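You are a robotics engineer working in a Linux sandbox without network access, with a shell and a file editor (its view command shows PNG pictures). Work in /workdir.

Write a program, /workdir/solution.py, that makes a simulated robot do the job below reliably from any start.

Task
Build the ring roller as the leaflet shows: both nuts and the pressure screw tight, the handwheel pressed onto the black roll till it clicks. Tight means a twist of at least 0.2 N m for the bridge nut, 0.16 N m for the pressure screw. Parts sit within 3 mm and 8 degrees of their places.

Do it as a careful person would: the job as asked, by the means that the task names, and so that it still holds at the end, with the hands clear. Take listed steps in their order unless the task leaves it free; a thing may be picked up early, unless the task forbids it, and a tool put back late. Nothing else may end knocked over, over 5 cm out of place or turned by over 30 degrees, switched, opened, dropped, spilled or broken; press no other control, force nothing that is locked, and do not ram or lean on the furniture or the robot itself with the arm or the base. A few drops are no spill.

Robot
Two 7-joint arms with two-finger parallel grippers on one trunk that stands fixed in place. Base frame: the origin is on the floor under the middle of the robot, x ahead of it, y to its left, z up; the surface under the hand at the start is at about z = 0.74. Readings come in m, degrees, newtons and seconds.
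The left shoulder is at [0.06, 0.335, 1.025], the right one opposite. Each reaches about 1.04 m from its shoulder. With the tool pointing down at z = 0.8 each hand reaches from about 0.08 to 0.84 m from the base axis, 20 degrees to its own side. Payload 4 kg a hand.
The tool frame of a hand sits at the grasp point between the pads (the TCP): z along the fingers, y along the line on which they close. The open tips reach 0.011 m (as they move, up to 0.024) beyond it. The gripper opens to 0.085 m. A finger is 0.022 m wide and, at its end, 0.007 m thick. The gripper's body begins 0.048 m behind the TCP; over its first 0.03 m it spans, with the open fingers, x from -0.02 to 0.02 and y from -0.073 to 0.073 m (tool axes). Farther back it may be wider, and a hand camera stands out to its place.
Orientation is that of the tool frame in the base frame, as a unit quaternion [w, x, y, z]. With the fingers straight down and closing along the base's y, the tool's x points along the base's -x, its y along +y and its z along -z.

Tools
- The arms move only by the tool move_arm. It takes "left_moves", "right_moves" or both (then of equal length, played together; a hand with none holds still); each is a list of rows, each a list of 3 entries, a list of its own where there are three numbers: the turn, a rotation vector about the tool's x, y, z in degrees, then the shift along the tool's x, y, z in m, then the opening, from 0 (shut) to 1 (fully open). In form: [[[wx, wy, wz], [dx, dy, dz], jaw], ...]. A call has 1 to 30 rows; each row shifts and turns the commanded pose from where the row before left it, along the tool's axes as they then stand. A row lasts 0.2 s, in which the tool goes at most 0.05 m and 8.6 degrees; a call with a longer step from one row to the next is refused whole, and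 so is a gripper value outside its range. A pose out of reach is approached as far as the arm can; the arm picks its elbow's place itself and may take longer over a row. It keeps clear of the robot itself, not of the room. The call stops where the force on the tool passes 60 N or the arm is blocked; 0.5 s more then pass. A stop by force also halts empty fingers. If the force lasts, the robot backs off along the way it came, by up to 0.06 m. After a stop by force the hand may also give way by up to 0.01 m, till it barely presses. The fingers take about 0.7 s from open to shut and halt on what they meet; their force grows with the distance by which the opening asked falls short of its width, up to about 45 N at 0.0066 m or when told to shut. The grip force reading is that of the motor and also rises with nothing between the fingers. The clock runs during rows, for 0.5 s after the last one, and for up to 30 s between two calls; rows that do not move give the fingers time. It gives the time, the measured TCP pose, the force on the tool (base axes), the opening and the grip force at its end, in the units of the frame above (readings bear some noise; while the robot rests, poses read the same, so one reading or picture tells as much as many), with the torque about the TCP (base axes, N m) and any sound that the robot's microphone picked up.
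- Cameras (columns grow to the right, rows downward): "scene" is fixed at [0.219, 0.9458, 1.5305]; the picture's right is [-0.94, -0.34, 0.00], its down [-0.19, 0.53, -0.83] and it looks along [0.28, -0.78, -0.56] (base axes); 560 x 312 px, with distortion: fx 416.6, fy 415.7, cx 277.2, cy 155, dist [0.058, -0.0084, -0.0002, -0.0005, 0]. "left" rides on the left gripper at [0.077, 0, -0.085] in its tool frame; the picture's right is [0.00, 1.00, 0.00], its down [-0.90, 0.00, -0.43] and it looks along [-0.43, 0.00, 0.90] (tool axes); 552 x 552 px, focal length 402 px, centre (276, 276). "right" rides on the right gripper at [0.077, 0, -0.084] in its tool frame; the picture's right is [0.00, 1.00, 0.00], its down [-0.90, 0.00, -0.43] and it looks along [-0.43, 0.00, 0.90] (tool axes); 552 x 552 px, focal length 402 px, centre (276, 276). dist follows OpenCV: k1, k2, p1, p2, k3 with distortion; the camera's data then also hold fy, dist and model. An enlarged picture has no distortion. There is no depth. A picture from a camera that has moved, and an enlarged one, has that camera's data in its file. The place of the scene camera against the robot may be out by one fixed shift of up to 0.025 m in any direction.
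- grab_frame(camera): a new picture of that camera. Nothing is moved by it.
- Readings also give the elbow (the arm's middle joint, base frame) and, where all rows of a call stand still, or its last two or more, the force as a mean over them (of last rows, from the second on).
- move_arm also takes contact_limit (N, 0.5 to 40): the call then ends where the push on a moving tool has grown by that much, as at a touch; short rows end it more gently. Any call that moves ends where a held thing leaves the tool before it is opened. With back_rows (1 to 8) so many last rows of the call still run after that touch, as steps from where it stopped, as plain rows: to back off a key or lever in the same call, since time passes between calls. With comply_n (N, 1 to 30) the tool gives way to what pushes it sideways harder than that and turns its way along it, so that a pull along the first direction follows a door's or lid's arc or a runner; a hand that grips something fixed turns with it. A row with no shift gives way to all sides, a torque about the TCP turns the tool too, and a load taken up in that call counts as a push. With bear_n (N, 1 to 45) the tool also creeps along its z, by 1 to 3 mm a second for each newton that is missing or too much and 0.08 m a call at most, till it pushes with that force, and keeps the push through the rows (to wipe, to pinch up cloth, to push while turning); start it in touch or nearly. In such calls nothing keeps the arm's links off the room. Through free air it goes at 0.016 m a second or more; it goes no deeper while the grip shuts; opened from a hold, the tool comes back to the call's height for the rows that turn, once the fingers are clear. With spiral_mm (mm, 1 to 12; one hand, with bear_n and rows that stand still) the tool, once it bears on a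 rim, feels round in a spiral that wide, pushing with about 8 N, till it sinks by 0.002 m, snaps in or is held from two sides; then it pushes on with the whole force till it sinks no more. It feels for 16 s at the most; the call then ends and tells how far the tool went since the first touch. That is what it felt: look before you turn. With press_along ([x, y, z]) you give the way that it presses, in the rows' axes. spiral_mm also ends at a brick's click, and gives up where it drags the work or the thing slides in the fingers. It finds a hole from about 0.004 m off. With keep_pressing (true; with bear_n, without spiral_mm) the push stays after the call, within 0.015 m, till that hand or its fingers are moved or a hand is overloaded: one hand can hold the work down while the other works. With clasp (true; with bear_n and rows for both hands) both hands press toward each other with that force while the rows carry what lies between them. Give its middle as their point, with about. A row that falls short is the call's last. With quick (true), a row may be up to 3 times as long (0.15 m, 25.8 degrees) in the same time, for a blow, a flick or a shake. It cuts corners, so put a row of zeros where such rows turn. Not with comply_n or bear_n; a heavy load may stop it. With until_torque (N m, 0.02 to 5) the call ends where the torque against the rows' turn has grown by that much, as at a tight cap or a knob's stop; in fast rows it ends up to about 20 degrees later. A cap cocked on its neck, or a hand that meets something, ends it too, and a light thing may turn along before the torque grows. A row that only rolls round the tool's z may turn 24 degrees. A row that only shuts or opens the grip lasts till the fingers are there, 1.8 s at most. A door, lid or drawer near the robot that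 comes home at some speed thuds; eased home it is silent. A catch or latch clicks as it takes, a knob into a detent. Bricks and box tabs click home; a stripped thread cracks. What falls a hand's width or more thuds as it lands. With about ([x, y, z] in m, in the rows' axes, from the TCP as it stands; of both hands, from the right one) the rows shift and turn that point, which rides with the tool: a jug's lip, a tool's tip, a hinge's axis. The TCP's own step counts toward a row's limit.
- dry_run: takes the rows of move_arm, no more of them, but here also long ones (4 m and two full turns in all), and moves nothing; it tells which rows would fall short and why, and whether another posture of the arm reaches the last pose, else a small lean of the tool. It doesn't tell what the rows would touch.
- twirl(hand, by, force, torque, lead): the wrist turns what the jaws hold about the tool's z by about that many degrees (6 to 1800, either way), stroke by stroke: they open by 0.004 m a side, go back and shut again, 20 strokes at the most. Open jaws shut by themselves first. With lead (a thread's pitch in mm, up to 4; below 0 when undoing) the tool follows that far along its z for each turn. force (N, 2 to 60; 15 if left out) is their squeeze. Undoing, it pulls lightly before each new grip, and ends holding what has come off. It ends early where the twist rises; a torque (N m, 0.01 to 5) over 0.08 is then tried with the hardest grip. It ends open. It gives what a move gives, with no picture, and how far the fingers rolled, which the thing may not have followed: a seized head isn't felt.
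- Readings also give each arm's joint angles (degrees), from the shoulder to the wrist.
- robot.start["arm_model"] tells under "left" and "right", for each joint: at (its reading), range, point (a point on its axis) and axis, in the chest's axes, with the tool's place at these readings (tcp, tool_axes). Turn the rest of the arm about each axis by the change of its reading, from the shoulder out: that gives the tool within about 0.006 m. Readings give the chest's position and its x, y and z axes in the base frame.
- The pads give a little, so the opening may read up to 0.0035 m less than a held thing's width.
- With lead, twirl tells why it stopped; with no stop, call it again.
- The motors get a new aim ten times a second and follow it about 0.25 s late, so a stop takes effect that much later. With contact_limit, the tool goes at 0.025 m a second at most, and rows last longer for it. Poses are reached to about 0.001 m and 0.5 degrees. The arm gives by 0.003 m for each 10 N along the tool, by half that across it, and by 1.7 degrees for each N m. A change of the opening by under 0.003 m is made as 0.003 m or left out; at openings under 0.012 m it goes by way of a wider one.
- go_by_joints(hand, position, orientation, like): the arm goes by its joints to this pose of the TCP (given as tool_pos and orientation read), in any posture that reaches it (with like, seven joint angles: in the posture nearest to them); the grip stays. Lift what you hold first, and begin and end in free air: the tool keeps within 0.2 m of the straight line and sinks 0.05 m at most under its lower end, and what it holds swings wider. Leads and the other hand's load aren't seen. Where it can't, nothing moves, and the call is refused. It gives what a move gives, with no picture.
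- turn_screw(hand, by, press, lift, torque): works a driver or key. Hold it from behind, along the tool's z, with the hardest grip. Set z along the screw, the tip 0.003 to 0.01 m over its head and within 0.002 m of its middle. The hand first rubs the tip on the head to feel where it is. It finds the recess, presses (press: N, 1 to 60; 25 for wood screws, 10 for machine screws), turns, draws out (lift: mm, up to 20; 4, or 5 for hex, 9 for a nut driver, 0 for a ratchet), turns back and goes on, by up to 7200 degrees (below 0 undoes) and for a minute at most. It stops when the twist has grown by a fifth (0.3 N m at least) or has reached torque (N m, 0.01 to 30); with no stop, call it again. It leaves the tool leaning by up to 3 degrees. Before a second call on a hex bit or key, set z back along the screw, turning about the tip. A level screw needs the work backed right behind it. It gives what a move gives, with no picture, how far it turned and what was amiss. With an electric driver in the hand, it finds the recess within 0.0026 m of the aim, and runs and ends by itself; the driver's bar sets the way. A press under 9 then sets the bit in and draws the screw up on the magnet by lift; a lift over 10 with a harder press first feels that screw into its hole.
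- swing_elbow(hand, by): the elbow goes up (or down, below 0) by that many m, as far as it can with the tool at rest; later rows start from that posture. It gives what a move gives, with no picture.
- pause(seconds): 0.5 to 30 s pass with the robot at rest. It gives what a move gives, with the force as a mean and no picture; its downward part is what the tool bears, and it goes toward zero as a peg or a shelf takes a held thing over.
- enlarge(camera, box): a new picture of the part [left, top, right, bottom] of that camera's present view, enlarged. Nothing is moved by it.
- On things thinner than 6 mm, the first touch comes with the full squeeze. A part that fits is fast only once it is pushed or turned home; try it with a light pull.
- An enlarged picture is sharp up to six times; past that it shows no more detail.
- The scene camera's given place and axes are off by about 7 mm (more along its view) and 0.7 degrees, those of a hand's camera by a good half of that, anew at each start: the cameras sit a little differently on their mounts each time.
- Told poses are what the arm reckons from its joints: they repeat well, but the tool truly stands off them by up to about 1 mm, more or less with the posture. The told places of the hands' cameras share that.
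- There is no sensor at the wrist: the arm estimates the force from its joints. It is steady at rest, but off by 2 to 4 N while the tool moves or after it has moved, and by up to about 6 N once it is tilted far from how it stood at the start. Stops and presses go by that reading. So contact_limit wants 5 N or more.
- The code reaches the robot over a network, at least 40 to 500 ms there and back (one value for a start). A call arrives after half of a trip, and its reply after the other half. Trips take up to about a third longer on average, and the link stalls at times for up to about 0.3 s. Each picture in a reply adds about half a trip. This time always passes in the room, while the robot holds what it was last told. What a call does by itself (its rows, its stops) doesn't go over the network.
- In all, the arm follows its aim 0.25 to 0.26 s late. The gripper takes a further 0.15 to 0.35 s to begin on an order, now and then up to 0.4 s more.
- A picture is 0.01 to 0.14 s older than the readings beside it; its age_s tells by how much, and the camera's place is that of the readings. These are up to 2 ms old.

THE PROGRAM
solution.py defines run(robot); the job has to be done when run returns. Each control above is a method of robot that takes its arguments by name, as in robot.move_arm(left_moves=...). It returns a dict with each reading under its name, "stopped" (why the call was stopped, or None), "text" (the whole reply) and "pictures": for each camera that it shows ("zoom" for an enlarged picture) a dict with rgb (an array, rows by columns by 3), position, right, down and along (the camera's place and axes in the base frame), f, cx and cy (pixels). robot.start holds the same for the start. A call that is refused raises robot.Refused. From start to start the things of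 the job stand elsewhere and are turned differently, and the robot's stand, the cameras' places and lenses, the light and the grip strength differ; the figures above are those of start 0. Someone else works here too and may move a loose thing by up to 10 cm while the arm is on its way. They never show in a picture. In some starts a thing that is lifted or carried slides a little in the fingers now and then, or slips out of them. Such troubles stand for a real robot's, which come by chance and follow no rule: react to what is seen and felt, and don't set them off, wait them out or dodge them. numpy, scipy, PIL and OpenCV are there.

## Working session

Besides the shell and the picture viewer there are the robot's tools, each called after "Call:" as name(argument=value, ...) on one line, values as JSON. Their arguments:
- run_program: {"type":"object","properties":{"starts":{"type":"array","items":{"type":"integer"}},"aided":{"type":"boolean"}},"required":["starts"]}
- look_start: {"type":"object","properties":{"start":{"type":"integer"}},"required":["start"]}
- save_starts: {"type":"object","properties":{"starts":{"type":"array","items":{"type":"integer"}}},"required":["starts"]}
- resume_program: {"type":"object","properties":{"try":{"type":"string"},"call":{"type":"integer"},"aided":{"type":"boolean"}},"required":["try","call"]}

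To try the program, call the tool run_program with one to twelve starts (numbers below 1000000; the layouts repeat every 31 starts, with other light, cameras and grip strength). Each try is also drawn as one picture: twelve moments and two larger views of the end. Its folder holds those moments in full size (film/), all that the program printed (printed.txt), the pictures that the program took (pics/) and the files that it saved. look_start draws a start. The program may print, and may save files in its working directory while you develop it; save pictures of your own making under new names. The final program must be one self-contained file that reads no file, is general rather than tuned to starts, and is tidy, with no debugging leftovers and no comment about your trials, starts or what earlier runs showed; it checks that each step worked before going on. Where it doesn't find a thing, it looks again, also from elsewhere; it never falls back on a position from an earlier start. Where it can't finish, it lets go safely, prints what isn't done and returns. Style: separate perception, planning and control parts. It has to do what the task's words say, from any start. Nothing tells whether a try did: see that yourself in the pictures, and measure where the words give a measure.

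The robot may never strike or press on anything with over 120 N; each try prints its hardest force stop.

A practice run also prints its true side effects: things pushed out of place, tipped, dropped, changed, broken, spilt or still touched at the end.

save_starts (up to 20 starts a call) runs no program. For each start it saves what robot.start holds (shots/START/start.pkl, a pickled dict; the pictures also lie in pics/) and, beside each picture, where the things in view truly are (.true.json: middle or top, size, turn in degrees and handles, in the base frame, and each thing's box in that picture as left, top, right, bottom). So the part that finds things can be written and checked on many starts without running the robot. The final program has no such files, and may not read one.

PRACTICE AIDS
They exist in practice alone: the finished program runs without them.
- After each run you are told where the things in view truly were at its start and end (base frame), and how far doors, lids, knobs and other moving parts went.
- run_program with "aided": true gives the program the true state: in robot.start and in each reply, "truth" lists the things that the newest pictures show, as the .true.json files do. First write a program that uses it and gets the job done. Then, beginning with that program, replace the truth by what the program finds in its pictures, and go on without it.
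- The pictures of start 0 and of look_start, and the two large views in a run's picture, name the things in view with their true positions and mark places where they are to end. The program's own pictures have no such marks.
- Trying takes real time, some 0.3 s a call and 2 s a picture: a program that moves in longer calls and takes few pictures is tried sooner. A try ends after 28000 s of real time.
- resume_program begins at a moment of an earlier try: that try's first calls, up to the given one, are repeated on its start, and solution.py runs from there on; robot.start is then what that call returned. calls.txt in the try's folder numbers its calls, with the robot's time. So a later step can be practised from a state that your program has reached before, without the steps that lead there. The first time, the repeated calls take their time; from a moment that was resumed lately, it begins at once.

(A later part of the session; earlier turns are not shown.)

```bash
cd /workdir && cat dev/src/50_job.py
```

```text
SEATED, TWIST_RESERVE = 2.2 * MM, 1.75


class Fitter:
    """Picks parts up and puts them in their places."""

    def __init__(self, scout):
        self.scout, self.mover, self.bench = scout, scout.mover, scout.bench
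        self.hands, self.unfound = scout.get_ready(), 0
        if not self.hands:
            raise Setback("neither camera gets a good look at the frame")

    def take(self, hand, part, leg):
        """Looks at the part from close by, and grips it if it still lies as planned."""
        planned, terrain = part.pose, Terrain(self.bench, [part])
        opening, above = terrain.opening_for(leg.tool, leg.width), leg.tool @ shift(z=-LOOK_BACK)
        self.mover.travel(hand, above, max(opening, 0.05))
        merit, pose = locate(hand.view(surroundings(part, 0.012)), self.bench, part)
        if merit < LIKELY:
            hand.arm.dislikes.append(leg.tool)
            if not part.caught:
                self.scout.lose(part, planned[:3, 3])
            raise Setback(f"the {part.kind.name} is not seen where it was")
        part.pose = pose
        tool = pose @ inverse(planned) @ leg.tool
        if distance(tool, leg.tool) > 6 * MM or angle_apart(tool, leg.tool) > 7:
            raise Setback(f"the {part.kind.name} lies differently")
        tool = moved(tool, Z * next((rise for rise in np.arange(0, 2.1, 0.5) * MM
                                     if terrain.fits_hand(moved(tool, rise * Z), leg.width)[0]), 0))
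        hand.opening = opening
        hand.go(tool @ shift(z=0.01 - LOOK_BACK), tool, step=0.01, contact_limit=9)
        if distance(hand.pose, hand.within_reach(tool)) < 3 * MM:
            hand.set_opening(0.0)
            if -4 * MM < hand.width - leg.width < 3 * MM:
                grip, aimed = inverse(hand.pose) @ part.pose, inverse(tool) @ part.pose
                hand.load, hand.grip_width = part, hand.width
                hand.grip = moved(aimed, (grip - aimed)[:3, 3] * (1, 0, 1))
                return
            hand.set_opening(opening)
        hand.go(above)
        hand.arm.dislikes.append(tool)
        self.scout.look_at(pose[:3, 3])
        raise Setback(f"the fingers did not shut on the {part.kind.name} as planned")

    def sight(self, hand, around=np.zeros((0, 3))):
        """Measures how the load sits in the fingers, in a view that also shows the points
        around. Gives the view, or None if the load can't be made out."""
        part = hand.load
        part.pose = hand.pose @ hand.grip
        view = hand.view(np.vstack([around, surroundings(part, 0.008)]))
        score, pose = locate_in_hand(view, part, hand.pose)
        if score < LIKELY:
            return None
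        part.pose, hand.grip = pose, inverse(hand.pose) @ pose
        return view

    def put_down(self, hand, target):
        """Sets the load down on the board or in a cradle."""
        self.mover.travel(hand, moved(target, 0.035 * Z) @ inverse(hand.grip))
        self.sight(hand)
        part, tool = hand.load, target @ inverse(hand.grip)
        hand.go(moved(tool, 0.025 * Z))
        hand.go(moved(tool, -1.5 * MM * Z), step=0.004, contact_limit=5)
        self.let_go(hand, 0.03)
        part.pose = target

    def let_go(self, hand, rise):
        part, hand.load = hand.load, None
        part.pose = hand.pose @ hand.grip
        hand.opening = Terrain(self.bench, [part]).opening_for(hand.pose, hand.grip_width + MM)
        hand.go(hand.aim, moved(hand.aim, rise * Z), step=0.02)

    def line_up(self, hand, seat, place):
        """Brings the load just before its seat, going by pictures that show both.
        Gives the load's pose for when it is home."""
        part, host, way = hand.load, self.bench.host(seat), self.way(seat)
        mouth = (host @ place)[:3, 3] - way * seat.depth
        for _ in range(3):
            grip, view = hand.grip, self.sight(hand, mouth + box((-0.035, 0.035), (-0.035, 0.035), [0]))
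            if view is None:
                raise Setback(f"the {part.kind.name} can't be made out in the fingers")
            target = locate_host(view, self.bench, seat) @ place
            slid = distance(grip, hand.grip) > 3 * MM or angle_apart(grip, hand.grip) > 4
            if slid and not suits(part, hand.grip, hand.grip_width, host @ place, self.bench, hand.arm, seat):
                raise Setback(f"the {part.kind.name} has slid too far in the fingers")
            hand.go(moved(target, -way * (seat.depth + (10 if slid else 5) * MM)) @ inverse(hand.grip))
            if not slid:
                break
        return target

    def insert(self, hand, seat, target):
        """Brings the load into its seat, or onto its thread or shaft."""
        place, way = inverse(self.bench.host(seat)) @ target, self.way(seat)
        enough = seat.depth - 3.5 * MM if seat.fastens else 2.5 * MM
        self.mover.travel(hand, moved(target, -way * (seat.depth + 0.014)) @ inverse(hand.grip))
        for attempt in range(4):
            tool = self.line_up(hand, seat, place) @ inverse(hand.grip)
            hand.go(moved(tool, way * MM), step=0.002, contact_limit=7)
            if attempt and (tool - hand.pose)[:3, 3] @ way > enough:
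                hand.follow([hand.aim] * 2, bear_n=10, spiral_mm=3,
                            press_along=(way @ hand.aim[:3, :3]).tolist())
            short = (tool - hand.pose)[:3, 3] @ way
            if short < enough:
                hand.load.caught = seat.fastens
                return
            hand.go(moved(hand.aim, -way * (seat.depth + 0.012 - short)), step=0.015)
        hand.arm.dislikes.append(tool)
        raise Setback(f"the {hand.load.kind.name} does not go in")

    def press_home(self, hand, seat):
        """Presses the load onto its shaft, harder each time, till it clicks."""
        for force in (16, 20, 24, 28, 33, 40):
            if not hand.clicked:
                push = straight(hand.aim, moved(hand.aim, 0.011 * self.way(seat)), 0.5 * MM)
                hand.follow(push + push[7:8], contact_limit=force)
        if not hand.clicked:
            raise Setback(f"the {hand.load.kind.name} does not click")

    def carry(self, part, leg):
        hand, seat = self.hands[leg.arm], leg.goal.seat
        target = leg.end @ inverse(leg.tool) @ part.pose
        self.take(hand, part, leg)
        hand.clicked = False
        if not part.caught:
            hand.go(moved(hand.aim, 0.025 * Z), step=0.015)
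            if seat is None:
                self.put_down(hand, target)
                return
            self.insert(hand, seat, target)
        if seat.fastens and not seat.twist:
            self.press_home(hand, seat)
        self.let_go(hand, seat.depth + 0.02)
        if not seat.twist:
            self.confirm(hand, part, seat)

    def screw_home(self, part, seat):
        """Runs a part that stands on its thread down, and tightens it."""
        hand = min(self.hands, key=lambda hand: twirling_cost(part, hand.arm))
        opening = part.kind.grips[0][1] * MM + 2 * FINGER_GAPS[0]
        self.mover.travel(hand, twirling_pose(part, hand.arm, 0.035), opening)
        for _ in range(4):
            if not self.gauge(hand, part, seat, seat.depth) < seat.depth:
                raise Setback(f"the {part.kind.name} is not on its thread")
            self.mover.travel(hand, twirling_pose(part, hand.arm, 0.03), opening)
            if hand.go(twirling_pose(part, hand.arm), step=0.005, contact_limit=9)["stopped"]:
                hand.go(moved(hand.aim, 0.02 * Z))
                raise Setback(f"the fingers don't get round the {part.kind.name}")
            tight = hand.twirl(1260, TWIST_RESERVE * seat.twist)
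            hand.go(twirling_pose(part, hand.arm, 0.035))
            if tight:
                self.confirm(hand, part, seat)
                return
        raise Setback(f"the {part.kind.name} does not come tight")

    def way(self, seat):
        return self.bench.origin[:3, :3] @ seat.way

    def gauge(self, hand, part, seat, hoped):
        """Measures how far short of its seat a part stands, from further sides too unless it
        plainly is less than hoped. A part that is not there is given up as lost."""
        host, looks = self.bench.host(seat), [(0.0, np.inf, None)]
        part.pose = nearest_alike(part.kind, host @ seat.place, part.pose)
        for towards in (None, (0.3, 1, -1.3), (1, 0.3, -1.3), (-1, 0.3, -1.3)):
            if towards:
                self.scout.aim(apply(part.pose, part.kind.shape.middle), (0.2, 0.27), towards, [hand])
            view = hand.view(surroundings(part, 0.025))
            home = locate_host(view, self.bench, seat) @ inverse(host) @ part.pose
            merit, short = locate_seated(view, self.bench, part, seat, home)
            plain = merit > FAIR and short < hoped
            looks.append((merit + 0.15 * plain, short, home))
            if plain:
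                break
        merit, short, home = max(looks, key=lambda look: look[0])
        if merit < LIKELY:
            self.scout.lose(part, part.pose[:3, 3])
            return np.inf
        part.pose = moved(home, -short * self.way(seat))
        return short

    def confirm(self, hand, part, seat):
        if self.gauge(hand, part, seat, SEATED) > SEATED:
            raise Setback(f"the {part.kind.name} does not sit right")
        part.pose = nearest_alike(part.kind, self.bench.host(seat) @ seat.place, part.pose)
        part.seat, part.caught = seat, False

    def free_hands(self):
        """Lets go of whatever is still held, where that does no harm."""
        for hand in self.hands:
            if hand.load and hand.load.caught:
                self.let_go(hand, 0.04)
            elif hand.load:
                hand.load.pose = hand.pose @ hand.grip
                self.put_down(hand, place_to_let_go(hand.load, hand.pose, hand.grip_width, self.bench, hand.arm))

    def look_for(self, kind):
        """Searches the bench if no part of the kind is known, or if any part has gone missing."""
        if len(self.bench.missing()) > self.unfound or not self.bench.loose(kind):
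            self.scout.search()
        self.unfound = len(self.bench.missing())

    def choose(self, seat):
        """The part that is easiest to get into the seat, and its first carry."""
        bench, arms = self.bench, [hand.arm for hand in self.hands]
        parts = [bench.caught(seat)] if bench.caught(seat) else bench.loose(seat.kind)
        legs = [(part, first_leg(part, seat, bench, arms)) for part in parts]
        legs = [(part, leg) for part, leg in legs if leg]
        if not legs:
            for part in parts:
                if not part.caught:
                    self.scout.lose(part, part.pose[:3, 3])
            raise DeadEnd(f"no {seat.kind.name} is in sight and in reach")
        return min(legs, key=lambda option: option[1].cost)

    def fill(self, seat):
        """Gets a part into the seat, by as many carries as it takes. Gives whether it did."""
        patience = 16
        for hand in self.hands:
            hand.arm.dislikes.clear()
        while patience > 0:
            patience -= 1
            try:
                self.free_hands()
                self.look_for(seat.kind)
                if seat.twist and self.bench.caught(seat):
                    self.screw_home(self.bench.caught(seat), seat)
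                else:
                    self.carry(*self.choose(seat))
                if any(part.seat is seat for part in self.bench.parts):
                    return True
            except Setback as setback:
                print(f"{seat.name}: {setback}")
                if isinstance(setback, Slip):
                    self.scout.lose(setback.part, setback.point)
                patience -= 5 * isinstance(setback, DeadEnd)
        return False

    def finish(self):
        """Leaves the hands empty and clear of the bench."""
        for hand in self.mover.hands * 3:
            try:
                self.free_hands()
                if distance(hand.pose, self.bench.origin) < 0.35 or lowest(PALM, hand.pose) < TABLE_HEIGHT + 0.3:
                    self.mover.park(hand)
            except Setback as setback:
                print(f"clearing the hands: {setback}")


def run(robot):
    readings = dict(robot.start)
    hands = [Hand(robot, side, readings) for side in ("left", "right")]
    undone = list(LEAFLET_STEPS)
    try:
        fitter = Fitter(Scout(Mover(hands, find_bench(robot, hands))))
    except Setback as setback:
        print(f"Nothing is done: {setback}.")
        return
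    while undone and fitter.fill(undone[0]):
        undone.pop(0)
    fitter.finish()
    print(f"Not done: {', '.join(seat.name for seat in undone)}." if undone else "The ring roller is built.")
```

```bash
cd /workdir && cat dev/src/40_hand.py
```

```text
# ======================================================================================
# Control
# ======================================================================================


class Setback(Exception):
    """A move did not go as planned; the job looks again and tries anew."""


class DeadEnd(Setback):
    """There is no part that could be taken."""


class Slip(Setback):
    """A part has fallen out of the fingers."""

    def __init__(self, part, point):
        super().__init__(f"the {part.kind.name} slipped out of the fingers")
        self.part, self.point = part, point


class Hand:
    """One arm with its gripper and camera. readings is shared with the other hand."""

    def __init__(self, robot, side, readings):
        self.robot, self.side, self.readings = robot, side, readings
        chest = pose_of(np.transpose(readings["chest axes"]), readings["chest position"])
        self.arm = Arm(readings["arm_model"][side], chest)
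        self.lens = View(readings["pictures"][side])
        self.camera = inverse(self.pose) @ self.lens.told
        self.mount, self.tint, self.calibrated = np.eye(4), np.zeros(2), False
        self.aim, self.samples = self.pose, 1
        self.opening = FULL_OPENING
        self.load, self.grip, self.grip_width = None, None, 0.0
        self.clicked = False

    def reading(self, name):
        return np.array(self.readings[f"{self.side}_{name}"], float)

    @property
    def pose(self):
        rotation = Rotation.from_quat(np.roll(self.reading("orientation"), -1)).as_matrix()
        return pose_of(rotation, self.reading("tool_pos"))

    @property
    def width(self):
        return float(self.reading("width"))

    @property
    def joints(self):
        return np.radians(self.reading("joint angles"))

    def call(self, control, **arguments):
        try:
            reply = getattr(self.robot, control)(**arguments)
        except self.robot.Refused as refusal:
            raise Setback(f"{control} was refused: {refusal}") from refusal
        self.readings.update(reply)
        self.clicked |= any(sound in str(reply.get("heard")) for sound in ("snap", "click"))
        return reply

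    def reckon(self, as_told=False):
        """Updates the pose at which the motors aim. The arm settles a little off it each time,
        so the readings are averaged for as long as the arm does as it is told."""
        near = distance(self.aim, self.pose) < 2.5 * MM and angle_apart(self.aim, self.pose) < 1.5
        self.samples = min(self.samples + 1, 6) if as_told and near else 1
        self.aim = blend(self.aim, self.pose, 1 / self.samples)

    def follow(self, poses, openings=None, **options):
        """Moves through the poses, one a row. Gives the last reply."""
        openings = openings or [self.opening] * len(poses)
        for first in range(0, len(poses), 30):
            rows, way = [], [self.aim] + list(poses[first:first + 30])
            for last, pose, self.opening in zip(way, way[1:], openings[first:]):
                step = inverse(last) @ pose
                rows.append([np.round(np.degrees(vector_of(step)), 4).tolist(),
                             np.round(step[:3, 3], 6).tolist(),
                             float(np.clip(self.opening / FULL_OPENING, 0, 1))])
            reply = self.call("move_arm", **{f"{self.side}_moves": rows}, **options)
            self.aim = way[-1]
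            if reply["stopped"]:
                near = int(np.argmin([rows_between(pose, self.pose) for pose in way]))
                self.aim = min(respaced(way[max(near - 1, 0):near + 2], 0.005),
                               key=lambda pose: rows_between(pose, self.pose))
            self.reckon("bear_n" not in options and "measured" not in str(reply["stopped"]))
            if self.load and self.width < 4 * MM:
                part, self.load = self.load, None
                raise Slip(part, self.pose[:3, 3])
            if reply["stopped"]:
                break
        return reply

    def go(self, *goals, step=0.04, **options):
        """Moves straight from goal to goal."""
        way = [self.aim] + [self.within_reach(goal) for goal in goals]
        return self.follow([pose for ends in zip(way, way[1:]) for pose in straight(*ends, step)], **options)

    def within_reach(self, tool):
        return self.arm.within_reach(tool, self.grip[:3, 3] if self.load else 0.02 * Z)

    def raise_elbow(self, always):
        """Swings the elbow back up if it has drifted to one side."""
        upright = self.arm.skeleton(self.arm.posture(self.pose))
        drift = np.linalg.norm(upright - self.arm.skeleton(self.joints), axis=1).max()
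        if drift > (0.02 if always else 0.09) and (always or np.isfinite(self.arm.strain(self.pose))):
            self.call("swing_elbow", hand=self.side, by=0.25)
            self.reckon()

    def set_opening(self, opening):
        self.follow([self.aim], [opening])
        self.reckon()

    def twirl(self, degrees, torque):
        """Turns what is between the fingers down its thread. Gives whether it came tight."""
        reply = self.call("twirl", hand=self.side, by=degrees, force=20, torque=torque,
                          lead=THREAD_PITCH / MM)
        self.reckon()
        self.opening = self.width
        return "rose to the torque" in str(reply["stopped"])

    def view(self, around=None):
        """A picture; enlarged to show the points around, if there are any."""
        if around is None:
            view = View(self.call("grab_frame", camera=self.side)["pictures"][self.side])
        else:
            self.lens.camera = self.pose @ self.camera @ self.mount
            pixels, size = self.lens.project(around), int(self.lens.size.min())
            side = int(np.clip(np.ptp(pixels, axis=0).max(), size / 6, size))
            corner = np.clip((pixels.min(0) + pixels.max(0) - side) / 2, 0, size - side).astype(int)
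            view = View(self.call("enlarge", camera=self.side,
                                  box=[*corner.tolist(), *(corner + side).tolist()])["pictures"]["zoom"])
        return self.prepare(view)

    def prepare(self, view):
        """Tells a view of this camera how the camera sits, and that the hand is in its way."""
        view.camera, view.tint = view.told @ self.mount, self.tint
        view.blockers = [(fingers(int(round(min(self.width, FULL_OPENING) / MM))), self.pose),
                         (PALM, self.pose)]
        return view


class Mover:
    """Moves the hands over the bench, one at a time, clear of everything on it."""

    def __init__(self, hands, bench):
        self.hands, self.bench, self.active = hands, bench, None

    def other(self, hand):
        return self.hands[hand is self.hands[0]]

    def travel(self, hand, goal, opening=None):
        other, lane = self.other(hand), lane_of(hand.arm, hand.joints, goal)
        if cdist(other.arm.skeleton(other.joints), lane).min() < 0.25:
            self._reach(other, resting_places(other.arm, lane, self.bench))
        if not self._reach(hand, [goal], opening):
            hand.arm.dislikes.append(goal)
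            raise Setback(f"the {hand.side} arm has no clear way")
        self.active = hand

    def park(self, hand):
        """Takes a hand well away from the frame."""
        self._reach(hand, resting_places(hand.arm, self.bench.origin[None, :3, 3], self.bench))

    def _reach(self, hand, goals, opening=None):
        """Goes to the first of the goals to which there is a way."""
        opening = hand.opening if opening is None else opening
        terrain, other = Terrain(self.bench, [hand.load]), self.other(hand)
        points = [whole_hand(max(opening, hand.width))]
        if hand.load:
            points.append(apply(hand.grip, skin(hand.load.kind.shape, 7 * MM)))
        for attempt in range(2):
            hand.raise_elbow(always=attempt > 0)
            for goal in map(hand.within_reach, goals):
                path = plan_path(hand.arm, hand.joints, hand.aim, goal, np.vstack(points), terrain,
                                 other.arm.skeleton(other.joints))
                if path:
                    wait = len(path) // 3
                    reply = hand.follow(path, [hand.opening] * wait + [opening] * (len(path) - wait))
                    if reply["stopped"] or distance(hand.pose, goal) > 0.02:
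                        raise Setback(f"the {hand.side} arm fell short: {reply['stopped']}")
                    return True
        return False


class Scout:
    """Looks for things with the hands' cameras, and keeps the bench up to date."""

    def __init__(self, mover):
        self.mover, self.hands, self.bench = mover, mover.hands, mover.bench
        self.lead = self.bench.origin[:3, 3]

    def aim(self, target, ranges, towards=-Z, hands=None, unlike=()):
        """Brings a camera to bear on a target, with the hand turned unlike the given poses.
        Gives the hand, or None if none gets there."""
        for _ in range(8):
            terrain, options = Terrain(self.bench), []
            for hand in hands or [hand for hand in self.hands if hand.calibrated]:
                tools, costs = viewpoints(hand.arm, hand.pose, target, ranges,
                                          self.bench.origin[:3, :3] @ towards, terrain)
                for pose in unlike:
                    costs += 12 * np.exp(np.sum(tools[:, :3, :3] * pose[:3, :3], (1, 2)) - 3)
                    costs += 3 * np.exp(8 * (tools[:, :3, 2] @ pose[:3, 2] - 1))
                if len(costs):
                    options.append((costs.min() + 2 * (hand is not self.mover.active), hand,
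                                    tools[costs.argmin()]))
            if not options:
                break
            _, hand, tool = min(options, key=lambda option: option[0])
            try:
                self.mover.travel(hand, tool, FULL_OPENING)
                return hand
            except Setback:
                hand.arm.dislikes.append(tool)
        return None

    def get_ready(self):
        """Calibrates the cameras and finds the leaflet. Gives the hands that can be used."""
        nearest_first = sorted(self.hands, key=lambda hand: np.linalg.norm(hand.arm.shoulder - self.lead))
        for hand in nearest_first * 2:
            self.calibrate(hand)
        self.find_leaflet()
        return [hand for hand in self.hands if hand.calibrated]

    def calibrate(self, hand):
        """Finds how a hand's camera sits, from views of the frame. The first hand to do so
        also fixes the frame's place."""
        bench, sightings, poses = self.bench, [], []
        first, level = not self.mover.other(hand).calibrated, TABLE_HEIGHT - TABLE_LEVEL
        while not hand.calibrated and len(sightings) < 4 and len(poses) < 8:
            if not self.aim(apply(bench.origin, (0, 0, 0.04)), (0.3, 0.37, 0.45), (0, 0.4, -1), [hand], poses):
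                break
            poses.append(hand.pose)
            view = hand.view(apply(bench.origin, FRAME.shape.corners * 1.3) if sightings else None)
            if not sightings:
                hand.tint = view.tint = board_tint(view, bench.origin)
            seen, score = sight_frame(view, bench)
            if score > FAIR:
                sightings.append((view, seen))
                if first:
                    guess = pose_of(righted(seen, seen[:3, 2], 0 * Z)[:3, :3], (*seen[:2, 3], level))
                    hand.mount, bench.origin = calibrate(sightings, guess, 0.02)
                else:
                    hand.mount, _ = calibrate(sightings, bench.origin, MM)
        hand.calibrated |= len(sightings) >= 2 + first

    def find_leaflet(self):
        for aside in (0, 0.5, -0.5):
            hand = self.aim(apply(self.bench.origin, (0, 0.17, 0.02)), (0.45, 0.55), (aside, 1, -1.2))
            if hand:
                pose, score = find_leaflet(hand.view(), self.bench)
                if score > LIKELY:
                    self.bench.leaflet = pose
                    return

    def lose(self, part, point):
        """Forgets a part; the search for it is to begin at the point."""
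        self.bench.parts.remove(part)
        self.lead = self.bench.floor(point)

    def search(self):
        """Looks over the bench, outward from the lead, till every part is accounted for."""
        bench = self.bench
        grid = itertools.product(*(np.arange(low + 0.015, high, 0.03) for low, high in WORK_SPAN.T))
        cells = np.array([bench.floor(apply(bench.origin, (x, y, 0))) + 0.012 * Z for x, y in grid])
        cells = cells[LEAFLET.gap(apply(inverse(bench.leaflet), cells)) > 0.005]
        for towards in ((0, 0.1, -1), (0.6, 0.5, -1), (-0.6, 0.3, -1), (0, -0.5, -1)):
            unseen, last, riddles = cells, self.lead, []
            while bench.missing() and len(unseen):
                crowd = (cdist(unseen, unseen) < 0.14).sum(1) / 60 * (len(unseen) < len(cells))
                last = unseen[np.argmax(crowd - np.linalg.norm(unseen - last, axis=1)
                                        - np.linalg.norm(unseen - self.lead, axis=1))]
                unseen = unseen[np.linalg.norm(unseen - last, axis=1) > 0.07]
                hand = self.aim(last, (0.36, 0.3, 0.45), towards)
                if hand:
                    view = hand.view()
                    riddles += self.take_stock(hand, view)
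                    unseen = unseen[~in_free_view(view, unseen)]
            for colour, point in sorted(riddles, key=lambda riddle: np.linalg.norm(riddle[1] - self.lead))[:6]:
                if any(kind.colour == colour for kind in bench.missing()):
                    self.look_at(point, np.array(towards) * (-1, 1, 1) + (0.4, 0.2, 0))

    def look_at(self, point, towards=(0, 0.1, -1)):
        """Takes stock of what lies round a point."""
        hand = self.aim(point, (0.25, 0.32), towards)
        if hand:
            self.take_stock(hand, hand.view())

    def take_stock(self, hand, view):
        """Forgets the loose parts that are gone from a view, and notes those new in it.
        Gives the patches that remain unexplained, as (colour, point)."""
        bench, riddles = self.bench, []
        bench.parts = [part for part in bench.parts
                       if part.seat or part.caught or not is_gone(view, bench, part)]
        for colour, point, radius in strange_patches(view, bench):
            wanted = colour != "grey" or any(kind.colour == colour for kind in bench.missing())
            if wanted and in_free_view(view, point[None])[0]:
                close = hand.view(point + (radius + 0.014) * np.vstack([np.eye(3), -np.eye(3)]))
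                if not self.identify(close, colour, point, radius):
                    riddles.append((colour, point))
        return riddles

    def identify(self, view, colour, point, radius):
        """Notes the parts that make up a patch of colour. Gives whether they explain it."""
        bench = self.bench
        kinds = [kind for kind in LOOSE_KINDS
                 if kind.colour == colour and (kind in bench.missing() or bench.loose(kind))]
        for _ in range(3 * bool(kinds)):
            merit, kind, pose = recognise(view, bench, kinds, footings(view, bench, point), radius)
            if merit < (LIKELY if kind in bench.missing() else SURE):
                break
            if kind not in bench.missing():
                bench.parts.remove(min(bench.loose(kind), key=lambda part: distance(part.pose, pose)))
            bench.parts.append(Part(kind, pose))
            rest = [patch for patch in strange_patches(view, bench, [colour])
                    if np.linalg.norm(patch[1] - point) < radius]
            if not rest:
                return True
            _, point, radius = rest[0]
        return False


def find_bench(robot, hands):
    """Finds the frame roughly, bringing the hands closer together if no camera shows it."""
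    level = TABLE_HEIGHT - TABLE_LEVEL
    views = [View(robot.start["pictures"]["scene"])]
    views += [hand.prepare(View(robot.start["pictures"][hand.side])) for hand in hands]
    for attempt in range(6):
        found = [find_frame(view, level) for view in views]
        contrast, pose = max(found[1:] if max(found[1][0], found[2][0]) > SURE else found,
                             key=lambda result: result[0])
        if contrast > SURE:
            return Bench(pose)
        hand, other = hands[attempt % 2], hands[1 - attempt % 2]
        towards = (other.pose[:3, 3] - hand.pose[:3, 3]) * (1, 1, 0)
        step = unit(towards) * np.clip(np.linalg.norm(towards) - 0.35, 0, 0.16)
        hand.go(moved(hand.aim, step + 0.04 * Z))
        views = [View(hand.call("grab_frame", camera="scene")["pictures"]["scene"])]
        views += [each.view() for each in hands]
    raise Setback("the frame is nowhere to be seen")
```

```bash
cd /workdir && cat dev/src/30_plan.py
```

```text
# ======================================================================================
# Planning
# ======================================================================================

UPPER_ARM, FOREARM, HAND_LENGTH = 0.4208, 0.3143, 0.3095
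LONGEST_SPAN, GAIN_BY_LEANING = 0.729, 0.024
JOINT_LIMITS = np.radians([(-160, 160), (-120, 120), (-155, 155), (10, 141), (-155, 155),
                           (-114, 114), (-152, 152)])
TIGHT, ROOMY, WIDE = 1.5 * MM, 4.5 * MM, 12 * MM
FINGER_GAPS = np.array([8, 5.5, 3.5]) * MM
LOOK_BACK, CRUISE = 70 * MM, 45 * MM
REGRIP_COST = 12.0
DOWN = turn(X, 180)


def wrists(tools):
    return tools[..., :3, 3] - HAND_LENGTH * tools[..., :3, 2]


class Arm:
    """An arm's kinematics. dislikes are tool poses that have gone badly, and cost more."""

    def __init__(self, model, chest):
        self.at = np.radians(model["at"])
        self.points = apply(chest, model["point"])
        self.axes = unit(model["axis"]) @ chest[:3, :3].T
        self.tool = chest @ pose_of(np.transpose(model["tool_axes"]), model["tcp"])
        self.shoulder = np.r_[self.points[0, :2], self.points[1, 2]]
        self.senses = np.round(self.chain(np.zeros(7))[2].sum(1))
        self.dislikes = []

    def chain(self, joints):
        """The tool's pose, and a point on each joint and its axis."""
        link, points, axes = np.eye(4), [], []
        for point, axis, angle in zip(self.points, self.axes, joints - self.at):
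            points.append(link[:3, :3] @ point + link[:3, 3])
            axes.append(link[:3, :3] @ axis)
            rotation = cv2.Rodrigues(axis * angle)[0]
            link = link @ pose_of(rotation, point - rotation @ point)
        return link @ self.tool, np.array(points), np.array(axes)

    def skeleton(self, joints):
        """Points along the upper arm, the forearm and the hand."""
        tool, points, _ = self.chain(joints)
        bends = [points[1], points[3], points[5], tool[:3, 3]]
        return np.vstack([np.linspace(a, b, 6)[1:] for a, b in zip(bends, bends[1:])])

    def track(self, joints, tools):
        """The joint angles along a path of the tool, as far as the arm can follow it."""
        low, high = np.minimum(JOINT_LIMITS[:, 0], joints), np.maximum(JOINT_LIMITS[:, 1], joints)
        track = []
        for goal in tools:
            for _ in range(3):
                tool, points, axes = self.chain(joints)
                miss = np.r_[vector_of(goal @ inverse(tool)), goal[:3, 3] - tool[:3, 3]]
                rates = np.r_[axes.T, np.cross(axes, tool[:3, 3] - points).T]
                joints = joints + rates.T @ np.linalg.solve(rates @ rates.T + 1e-5 * np.eye(6), miss)
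            if np.abs(miss).max() > 0.004 or (joints < low - 0.03).any() or (joints > high + 0.03).any():
                break
            track.append(joints)
        return track

    def posture(self, tools):
        """The joint angles for each tool pose, with the elbow straight up."""
        out = wrists(tools) - self.shoulder
        span = np.linalg.norm(out, axis=-1)
        heading = np.arctan2(out[..., 1], out[..., 0])
        elbow = np.arccos(np.clip((span ** 2 - UPPER_ARM ** 2 - FOREARM ** 2)
                                  / (2 * UPPER_ARM * FOREARM), -1, 1))
        pitch = np.arccos(out[..., 2] / span) - np.arctan2(FOREARM * np.sin(elbow),
                                                           UPPER_ARM + FOREARM * np.cos(elbow))
        side = np.stack([-np.sin(heading), np.cos(heading), 0 * heading], -1)
        forearm = np.cross(side, Z) * np.sin(pitch + elbow)[..., None] + np.multiply.outer(
            np.cos(pitch + elbow), Z)
        wrist = np.stack([np.cross(side, forearm), side, forearm], -2) @ tools[..., :3, :3]
        return self.senses * np.stack([
            heading, pitch, 0 * pitch, elbow, np.arctan2(wrist[..., 1, 2], wrist[..., 0, 2]),
            np.arccos(np.clip(wrist[..., 2, 2], -1, 1)),
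            np.arctan2(-wrist[..., 2, 1], wrist[..., 2, 0])], -1)

    def strain(self, tools):
        """A cost for each tool pose: infinite where the arm can't take it."""
        _, _, _, elbow, roll, bend, twist = np.moveaxis(np.abs(np.degrees(self.posture(tools))), -1, 0)
        out = wrists(tools) - self.shoulder
        lack = np.linalg.norm(out, axis=-1) - LONGEST_SPAN
        cost = np.maximum([lack / (1.5 * MM), (41 - elbow) / 7, (elbow - 122) / 5, (roll - 60) / 20,
                           (bend - 95) / 5, (35 - bend) / 8, (twist - 90) / 15], 0).sum(0)
        cost += np.maximum(-np.sign(self.shoulder[1]) * tools[..., 1, 3] - 0.12, 0) / 0.08
        to_other = np.linalg.norm(tools[..., :2, 3] - self.shoulder[:2] * (1, -1), axis=-1)
        cost += np.maximum(0.42 - to_other, 0) / 0.01
        for other in self.dislikes:
            near = np.linalg.norm(tools[..., :3, 3] - other[:3, 3], axis=-1) < 0.05
            cost += near * (1.5 + 4 * (np.sum(tools[..., :3, :3] * other[:3, :3], (-1, -2)) > 2.75))
        fine = ((lack < GAIN_BY_LEANING) & (elbow < 137) & (roll < 105) & (bend > 18) & (bend < 108)
                & (twist < 140) & (np.linalg.norm(out[..., :2], axis=-1) > 0.26))
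        return np.where(fine, cost, np.inf)

    def within_reach(self, tool, pivot=(0, 0, 0)):
        """The tool pose, leaned about a point in its axes if the arm is too short for it."""
        point = apply(tool, pivot)
        back, up = self.shoulder - point, wrists(tool) - point
        lengths = np.linalg.norm([back, up], axis=1)
        cosine = (np.sum(lengths ** 2) - LONGEST_SPAN ** 2) / (2 * lengths.prod())
        excess = angle_between(up, back) - np.degrees(np.arccos(np.clip(cosine, -1, 1)))
        return shift(*point) @ turn(np.cross(up, back), max(excess, 0)) @ shift(*-point) @ tool


@functools.cache
def skin(solid, spacing):
    """Points all over a solid's surface, its corners among them."""
    points = []
    for piece in solid.pieces:
        for triangle in piece[ConvexHull(piece).simplices]:
            count = int(2 * np.linalg.norm(triangle - np.roll(triangle, 1, 0), axis=1).max() / spacing) + 1
            shares = np.argwhere(np.add.outer(np.arange(count + 1), np.arange(count + 1)) <= count)
            points.append(triangle[0] + shares / count @ (triangle[1:] - triangle[0]))
    points = np.vstack(points)
    points = points[np.unique(np.round(points / spacing) + 0.0, axis=0, return_index=True)[1]]
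    points = np.vstack(solid.pieces + [points])
    return points[solid.gap(points) > -MM].astype(np.float32)


def finger_skin(opening):
    millimetres = int(round(min(opening, FULL_OPENING) / MM))
    return np.vstack([skin(fingers(millimetres), 7 * MM), skin(PALM, 7 * MM)])


@functools.lru_cache(maxsize=400)
def relief(solid, pose_bytes, margin):
    """The heights of a solid's top, grown by a margin, as (window of the map, heights)."""
    pose, patches = np.frombuffer(pose_bytes).reshape(4, 4), []
    for piece, faces in zip(solid.pieces, solid.faces):
        corners = apply(pose, piece)
        low, high = (np.clip(np.round((end - Terrain.CORNER) / MM), 0, Terrain.CELLS - 1).astype(int)
                     for end in (corners.min(0)[:2] - margin, corners.max(0)[:2] + margin))
        x, y = (Terrain.CORNER[k] + MM * np.arange(low[k], high[k] + 1) for k in (0, 1))
        top = np.full((len(x), len(y)), corners[:, 2].max() + margin)
        bottom = np.full_like(top, -1)
        for normal, offset in zip(faces[:, :3] @ pose[:3, :3].T, faces[:, 3]):
            room = np.subtract.outer(margin - offset + normal @ pose[:3, 3] - normal[0] * x, normal[1] * y)
            if normal[2] >= 0:
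                top = np.minimum(top, room / max(normal[2], 1e-6))
            else:
                bottom = np.maximum(bottom, room / min(normal[2], -1e-6))
        patches.append((np.s_[low[0]:high[0] + 1, low[1]:high[1] + 1],
                        np.where(top >= bottom, top, -1).astype(np.float32)))
    return patches


class Terrain:
    """The heights of all that is on the bench, to the millimetre, for keeping clear of it."""
    CORNER, CELLS = np.array([-0.85, -0.4]), np.array([1500, 1000])

    def __init__(self, bench, without=()):
        self.back = inverse(bench.origin)
        self.bodies = [(BOARD, bench.origin)] + bench.bodies(without)
        self._maps = {}

    def heights(self, margin):
        if margin not in self._maps:
            heights = np.full(self.CELLS, CRUISE if margin == WIDE else TABLE_LEVEL - MM + margin,
                              np.float32)
            for solid, pose in self.bodies:
                for window, top in relief(solid, (self.back @ pose).tobytes(), margin):
                    np.maximum(heights[window], top, out=heights[window])
            right, behind = ((WALLS - 0.03 - self.CORNER) / MM).astype(int)
            heights[right:], heights[:, behind:] = 9, 9
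            self._maps[margin] = heights
        return self._maps[margin]

    def shortfall(self, poses, points, margin):
        """For each pose, how far it has to rise for the points that ride with it to keep the
        margin; below zero if they keep it already."""
        poses = (self.back @ np.reshape(poses, (-1, 4, 4))).astype(np.float32)
        heights, rises = self.heights(margin), [np.zeros(0)]
        for start in range(0, len(poses), 500):
            batch = poses[start:start + 500]
            spots = batch[:, :3, :3] @ np.asarray(points, np.float32).T + batch[:, :3, 3:]
            i, j = (np.clip(((spots[:, k] - float(self.CORNER[k])) * 1000 + 0.5).astype(np.int32),
                            0, self.CELLS[k] - 1) for k in (0, 1))
            rises.append((heights[i, j] - spots[:, 2]).max(1))
        return np.concatenate(rises)

    def clear(self, poses, points, margin):
        return self.shortfall(poses, points, margin) < 0

    def fits_hand(self, tools, width, gap=FINGER_GAPS[-1], margin=TIGHT):
        """For each tool pose, whether the hand has room to shut on and let go of that width."""
        tools = np.reshape(tools, (-1, 4, 4))
        fits = np.ones(len(tools), bool)
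        for points, room in ((finger_skin(width), margin), (skin(HAND_BODY, 16 * MM), 8 * MM),
                             (finger_skin(width + 2 * gap), margin)):
            fits[fits] = self.clear(tools[fits], points, room)
        return fits

    def in_sight(self, tools, targets):
        """For each tool pose, whether nothing stands between its camera and its target."""
        eyes = (np.reshape(tools, (-1, 4, 4)) @ CAMERA_IN_TOOL)[:, :3, 3]
        spots = np.tile(np.eye(4), (12, len(eyes), 1, 1))
        spots[..., :3, 3] = targets + (np.linspace(0.015, 0.125, 12)[:, None, None]
                                       * unit(eyes - targets))
        return self.clear(spots, [0 * Z], TIGHT).reshape(12, -1).all(0)

    def opening_for(self, tool, width):
        """The widest of the usual openings round a part that the hand has room for."""
        gap = next((gap for gap in FINGER_GAPS if self.fits_hand(tool, width, gap, ROOMY / 2)[0]),
                   FINGER_GAPS[-1])
        return min(width + 2 * gap, FULL_OPENING)

    def off_walls(self, points, room):
        return (apply(self.back, points)[:, :2] < WALLS - room).all(1)

    def fits_arm(self, skeleton):
        return bool(self.off_walls(skeleton[:-4], 0.09).all()
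                    and self.clear(np.eye(4), skeleton[:-4] - 0.09 * Z, WIDE)[0])


@dataclasses.dataclass
class Grasps:
    """Ways to hold a part: the tool's poses in its axes, the widths, and how poor each is."""
    poses: np.ndarray
    widths: np.ndarray
    costs: np.ndarray


@functools.cache
def grasps_of(kind):
    """All grasps in which the pads cover enough of the part's gripping faces."""
    found = []
    for closing, width, patches in kind.grips:
        across = np.abs(np.cross(closing, Z))
        spots = MM * np.array([u * across + z * Z for (u0, u1), (z0, z1) in patches
                               for u in np.arange(u0, u1 + 0.1) for z in np.arange(z0, z1 + 0.1)])
        middle, inset = spots.mean(0), (2.5 if kind.turned else 1.0) * MM
        for angle, sign in itertools.product(range(0, 360, 10), (1, -1)):
            ahead = apply(turn(closing, angle), -Z)
            axes = np.array([np.cross(sign * closing, ahead), sign * closing, ahead])
            local = (spots - middle) @ axes.T
            for aside, past in MM * np.array(list(itertools.product((0, -6, 6), (0, 1.5, 3, 4.5, 6.5, 9)))):
                inward = np.minimum(past - local[:, 2], PAD_HALF_WIDTH - np.abs(local[:, 0] - aside))
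                held = inward >= inset
                spread = np.sqrt(local[held].var(0).sum()) if held.any() else 0
                if spread > MM:
                    position = middle + aside * axes[0] + (past - tip_reach(width * MM)) * ahead
                    cost = (8 * MM / spread + 8 * MM / inward[held].mean() + abs(aside) / (8 * MM)
                            + np.linalg.norm(local[held].mean(0)) / (6 * MM))
                    found.append((pose_of(axes.T, position), width * MM, cost))
    poses, widths, costs = (np.array(column) for column in zip(*found))
    return Grasps(poses, widths, costs - costs.min())


def alike(kind, pose, step=10):
    """The poses in which a part looks and fits just as in this one."""
    if kind.turned:
        up = pose[2, :3]
        pose = pose @ turn(Z, np.degrees(np.arctan2(up[1], up[0])) * (np.hypot(*up[:2]) > 0.01))
    poses = [pose @ turn(Z, spin) for spin in range(0, 360, step if kind.turned else 180)]
    return np.array(poses + [other @ turn(Y, 180) for other in poses if kind is IDLER])


@dataclasses.dataclass
class Goal:
    """A pose to take a part to: a seat, or a place to put it down and take a new grip."""
    pose: np.ndarray
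    seat: Seat = None
    costs: np.ndarray = None
    tools: np.ndarray = None


def holds(kind, grasps, pose, arms, terrain=None, seat=None):
    """For each arm and grasp, the cost and the tool pose of holding a part in that pose.

    Without a terrain, the part is taken to lie on open, level ground.
    """
    tools = alike(kind, pose, 10 if terrain else 30)[:, None] @ grasps.poses
    tilts = np.degrees(np.arccos(np.clip(-tools[..., 2, 2], -1, 1)))
    variant, grasp = np.nonzero(tilts < 63)
    tried, tilts = tools[variant, grasp], tilts[variant, grasp]
    shifts = [np.eye(4), shift(z=seat.depth + 0.03 if seat else 0.03)]
    strains = np.array([np.max([arm.strain(by @ tried) for by in shifts]
                               + [arm.strain(tried @ shift(z=-LOOK_BACK * (not seat)))], 0)
                        for arm in arms])
    strains += (tilts / 22) ** 2
    for width in np.unique(grasps.widths):
        rows = np.flatnonzero((grasps.widths[grasp] == width) & np.isfinite(strains).any(0))
        if terrain:
            fits = terrain.fits_hand(tried[rows], width)
            fits &= terrain.off_walls(wrists(tried[rows] @ shift(z=-LOOK_BACK)), 0.1)
            cramped = ~terrain.fits_hand(shift(z=ROOMY - TIGHT) @ tried[rows[fits]], width,
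                                         FINGER_GAPS[1], ROOMY)
            strains[:, rows[fits][cramped]] += 1.5
            if seat:
                way = terrain.back[:3, :3].T @ seat.way
                mouth = apply(pose, kind.shape.middle) + 0.012 * way * (1, 1, -1)
                hidden = ~terrain.in_sight(shift(*-seat.depth * way) @ tried[rows], mouth)
                strains[:, rows[hidden]] += 4
        else:
            corners = np.vstack([fingers(int(width / MM)).corners, HAND_BODY.corners + 6 * MM * Z])
            depth = (tried[rows, 2, :3] @ corners.T).min(1) + tried[rows, 2, 3]
            fits = depth > lowest(kind.shape, pose) + TIGHT - MM
        strains[:, rows[~fits]] = np.inf
    costs = np.full((len(arms),) + tools.shape[:2], np.inf)
    costs[:, variant, grasp] = strains
    return costs.min(1), tools[costs.argmin(1), np.arange(len(grasps.poses))]


def free_spots(kind, bench, terrain):
    """Some spots of the board, near the frame's front, with room for a part and the fingers."""
    room = kind.shape.radius + 0.025
    pad = np.vstack([circle(radius, 3 * MM, 40) for radius in np.arange(0, room, 0.008)])
    spots = np.array([bench.origin @ shift(x, y) for x in np.arange(-0.36, 0.37, 0.03)
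                      for y in np.arange(BOARD_SPAN[0, 1] + room - 0.01, BOARD_SPAN[1, 1] - room, 0.02)])
    before_frame, chosen = apply(bench.origin, (0, -0.13, 0)), []
    for spot in sorted(spots[terrain.clear(spots, pad, TIGHT)][:, :3, 3],
                       key=lambda spot: np.linalg.norm(spot - before_frame)):
        if len(chosen) < 5 and all(np.linalg.norm(spot - other) > 0.11 for other in chosen):
            chosen.append(spot)
    return chosen


def berths(kind, bench, terrain):
    """The free places where a part can be put down for a new grip."""
    if kind in (IDLER, DRIVE, WHEEL):
        cradles = ([at(370, -105, 29) @ TO_BACK] if kind is WHEEL
                   else [at(x, 58, 24) @ way for x in CRADLES for way in (TO_FRONT, TO_BACK)])
        return [Goal(bench.origin @ place) for place in cradles
                if terrain.clear(bench.origin @ place, [(0, 0, 0.005)], TIGHT)[0]]
    return [Goal(rested(kind.shape, pose_of(bench.origin[:3, :3]) @ turn(Z, yaw) @ rest, spot))
            for spot in free_spots(kind, bench, terrain) for rest in kind.berths
            for yaw in range(0, 360 if rest is not UPRIGHT else 1 if kind.turned else 180, 45)]


@dataclasses.dataclass
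class Leg:
    """One carry of a part: which arm, where it grips and how wide, and where the part goes."""
    cost: float
    arm: int
    tool: np.ndarray
    width: float
    goal: Goal
    end: np.ndarray


def first_leg(part, seat, bench, arms):
    """The first carry on the cheapest way of a part into a seat; None if there is no way."""
    kind, grasps, terrain = part.kind, grasps_of(part.kind), Terrain(bench, [part])
    goals = [Goal(bench.host(seat) @ seat.place, seat)]
    goals[0].costs, goals[0].tools = holds(kind, grasps, goals[0].pose, arms, terrain, seat)
    if part.caught:
        pick_costs, picks = 0, shift(*(part.pose - goals[0].pose)[:3, 3]) @ goals[0].tools
    else:
        pick_costs, picks = holds(kind, grasps, part.pose, arms, terrain)
    if (pick_costs + grasps.costs + goals[0].costs).min() > REGRIP_COST + 2 and not part.caught:
        for goal in berths(kind, bench, terrain):
            goal.costs = holds(kind, grasps, goal.pose, arms)[0]
            goals.append(goal)
    while True:
        costs = np.array([goal.costs for goal in goals])
        to_go = np.r_[0, np.full(len(goals) - 1, np.inf)]
        for _ in range(3):
            onward = (costs + to_go[:, None, None]).min(0) + grasps.costs
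            to_go[1:] = (costs[1:] + onward).min((1, 2), initial=np.inf) + REGRIP_COST
        totals = pick_costs + grasps.costs + costs + to_go[:, None, None]
        index, arm, grasp = np.unravel_index(totals.argmin(), totals.shape)
        goal = goals[index]
        if np.isinf(totals.min()):
            return None
        if goal.tools is not None:
            return Leg(totals.min(), arm, picks[arm, grasp], grasps.widths[grasp], goal,
                       goal.tools[arm, grasp])
        goal.costs, goal.tools = holds(kind, grasps, goal.pose, arms, terrain, goal.seat)


def place_to_let_go(part, tool, width, bench, arm):
    """A pose in which a part can be put down as the tool holds it: in a berth if it can be,
    else with the tool much as it is."""
    kind, terrain, grip = part.kind, Terrain(bench, [part]), inverse(tool) @ part.pose
    grasp, options = Grasps(inverse(grip)[None], np.array([width]), np.zeros(1)), []
    for goal in berths(kind, bench, terrain):
        costs, tools = holds(kind, grasp, goal.pose, [arm], terrain)
        options.append((costs.item() + 3 * (goal.pose[2, 2] < 0.9), tools[0, 0] @ grip))
    for spot, yaw in itertools.product(free_spots(kind, bench, terrain), range(0, 360, 45)):
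        there = rested(kind.shape, turn(Z, yaw) @ pose_of(part.pose[:3, :3]), spot) @ inverse(grip)
        rise = max(terrain.shortfall(there, whole_hand(width + 0.016), TIGHT)[0], 0)
        options.append((arm.strain(there) + 12 + rise / MM, moved(there, rise * Z) @ grip))
    return min(options, key=lambda option: option[0])[1]


def suits(part, grip, width, target, bench, arm, seat):
    """Whether a part can be brought to the target in its seat with the grip that it has."""
    tool = target @ inverse(grip)
    return bool(np.isfinite(arm.strain(np.array([tool, moved(tool, seat.depth * Z)]))).all()
                and Terrain(bench, [part]).fits_hand(tool, width, margin=0.5 * MM)[0])


def twirling_pose(part, arm, rise=0.0):
    """The tool pose with the head of a part on its thread between the pads, or so much over
    it: wound back for the first stroke, and leaned no more than the arm's length asks for."""
    _, width, [(_, (low, high))] = part.kind.grips[0]
    head = apply(part.pose, (0, 0, (low + high) / 2 * MM)) + rise * Z
    back = shift(z=((high - low) / 2 + 1) * MM - tip_reach(width * MM))
    heading = np.degrees(np.arctan2(*(head - arm.shoulder)[1::-1]))
    return arm.within_reach(shift(*head) @ turn(Z, heading + 60) @ DOWN @ back, -back[:3, 3])


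def twirling_cost(part, arm):
    tool = twirling_pose(part, arm)
    return min(arm.strain(tool), 10) + 2 * angle_between(tool[:3, 2], -Z)


def rows_between(start, end, step=0.04):
    """How many rows of a move it takes from one pose to another."""
    return max(distance(start, end) / step, angle_apart(start, end) / 8)


def straight(start, end, step=0.04):
    """The poses, a row apart, along the straight way from start to end."""
    count = int(rows_between(start, end, step)) + 1
    return [blend(start, end, (k + 1) / count) for k in range(count)]


def respaced(poses, rows):
    """The same way, from its first pose to its last, in even steps of at most so many rows."""
    marks = np.cumsum([0] + [rows_between(a, b) + 1e-9 for a, b in zip(poses, poses[1:])])
    places = np.interp(np.linspace(0, marks[-1], int(marks[-1] / rows) + 2), marks, range(len(poses)))
    firsts = np.minimum(places.astype(int), len(poses) - 2)
    return [blend(poses[k], poses[k + 1], place - k) for k, place in zip(firsts, places)]


def roof(heights):
    """The lowest line without a dip that lies on or over the heights and their neighbours."""
    heights = maximum_filter1d(heights, 3)
    spots = np.r_[np.c_[np.arange(len(heights)), heights], [(0, -1), (len(heights) - 1, -1)]]
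    ridge = np.sort(ConvexHull(spots).vertices)[:-2]
    return np.interp(np.arange(len(heights)), ridge, heights[ridge])


def arch(arm, poses, points, terrain):
    """The way raised till the points that ride with the tool keep clear; None if it can't be."""
    for _ in range(4):
        rises = terrain.shortfall(poses, points, WIDE)
        if rises.max() <= 0:
            return poses
        if rises.max() > 0.35:
            break
        lifts = roof(np.maximum(rises + 2 * MM, 0))
        poses = [arm.within_reach(moved(pose, lift * Z)) for pose, lift in zip(poses, lifts)]
    return None


def plan_path(arm, joints, start, end, points, terrain, other_arm):
    """A way for the tool, up, over and down, on which the points that ride with it and the
    arm keep clear of the bench and of the other arm's skeleton; None if there is none."""
    goal = arm.posture(end)
    swept = [arm.chain(joints + share * (goal - joints))[0] for share in np.linspace(0, 1, 13)]
    swept = respaced([start] + swept[1:-1] + [end], 0.4)
    bows = np.sin(np.linspace(0, np.pi, len(swept)))
    outward = unit((start[:3, 3] + end[:3, 3] - 2 * arm.shoulder) * (1, 1, 0))
    for bulge in (0, -0.06, 0.06, -0.13, 0.13, -0.2):
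        over = arch(arm, [arm.within_reach(moved(pose, bow * bulge * outward))
                          for pose, bow in zip(swept, bows)], points, terrain)
        if over is None:
            continue
        up, down = ([arm.within_reach(step) for step in
                     respaced([pose, pose_of(pose[:3, :3], top[:3, 3])], 0.9)[:-1]] + [top]
                    for pose, top in ((start, over[0]), (end, over[-1])))
        path = (up[1:] * (distance(start, over[0]) > MM) + respaced(over, 0.98)
                + down[::-1] * (distance(end, over[-1]) > MM))
        path = [step for a, b in zip([start] + path, path) for step in straight(a, b, 0.045)]
        track = arm.track(joints, path)
        if len(track) == len(path) and all(
                terrain.fits_arm(skeleton) and cdist(skeleton, other_arm).min() > 0.17
                for skeleton in map(arm.skeleton, track[2:])):
            return path
    return None


@functools.cache
def hand_attitudes():
    return np.array([turn(Z, heading) @ turn(Y, lean) @ turn(Z, roll - heading) @ DOWN
                     for lean in (0, 18, 36, 52) for heading in range(0, 360 if lean else 1, 30)
                     for roll in range(0, 360, 30)])


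def viewpoints(arm, tool, target, ranges, towards, terrain):
    """Tool poses from which the camera has a target in free view, and their costs.

    The camera is to look about in the direction towards, from the first of the ranges.
    """
    cameras = hand_attitudes() @ CAMERA_IN_TOOL
    sights = cameras[:, :3, :3] @ unit((0, -0.25, 1))
    askew = np.degrees(np.arccos(np.clip(sights @ unit(towards), -1, 1)))
    tools, costs = np.tile(hand_attitudes(), (len(ranges), 1, 1, 1)), []
    for k, reach in enumerate(ranges):
        tools[k, :, :3, 3] = target - reach * sights - cameras[:, :3, 3]
        costs.append(arm.strain(tools[k]) + (askew / 18) ** 2 + 1.5 * k)
    tools, costs = tools.reshape(-1, 4, 4), np.concatenate(costs)
    costs += np.arccos(np.clip((np.sum(tools[:, :3, :3] * tool[:3, :3], (1, 2)) - 1) / 2, -1, 1))
    costs += 3 * np.linalg.norm(tools[:, :3, 3] - tool[:3, 3], axis=1)
    usable = np.isfinite(costs)
    usable[usable] = terrain.clear(tools[usable] @ shift(z=0.02), whole_hand(FULL_OPENING), WIDE)
    return tools[usable], costs[usable]


def whole_hand(opening):
    return np.vstack([finger_skin(opening), skin(HAND_BODY, 16 * MM)])


def lane_of(arm, joints, goal):
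    """Points in the room that an arm sweeps on its way to a tool pose."""
    return np.vstack([arm.skeleton(step) for step in np.linspace(joints, arm.posture(goal), 6)])


def resting_places(arm, lane, bench):
    """Tool poses in which an arm is out of the other's lane and off the walls, best first."""
    places = []
    for heading in np.sign(arm.shoulder[1]) * np.arange(-30, 111, 10):
        pose = shift(*arm.shoulder[:2], bench.origin[2, 3] + 0.3) @ turn(Z, heading) @ shift(0.36) @ DOWN
        if (apply(inverse(bench.origin), pose[:3, 3])[:2] < WALLS - 0.19).all():
            skeleton = arm.skeleton(arm.posture(pose))
            room = min(cdist(skeleton, lane).min(), 0.4) + min(distance(pose, bench.origin), 0.7) / 4
            places.append((abs(heading) / 2000 - room, len(places), pose))
    return [pose for _, _, pose in sorted(places)]
```

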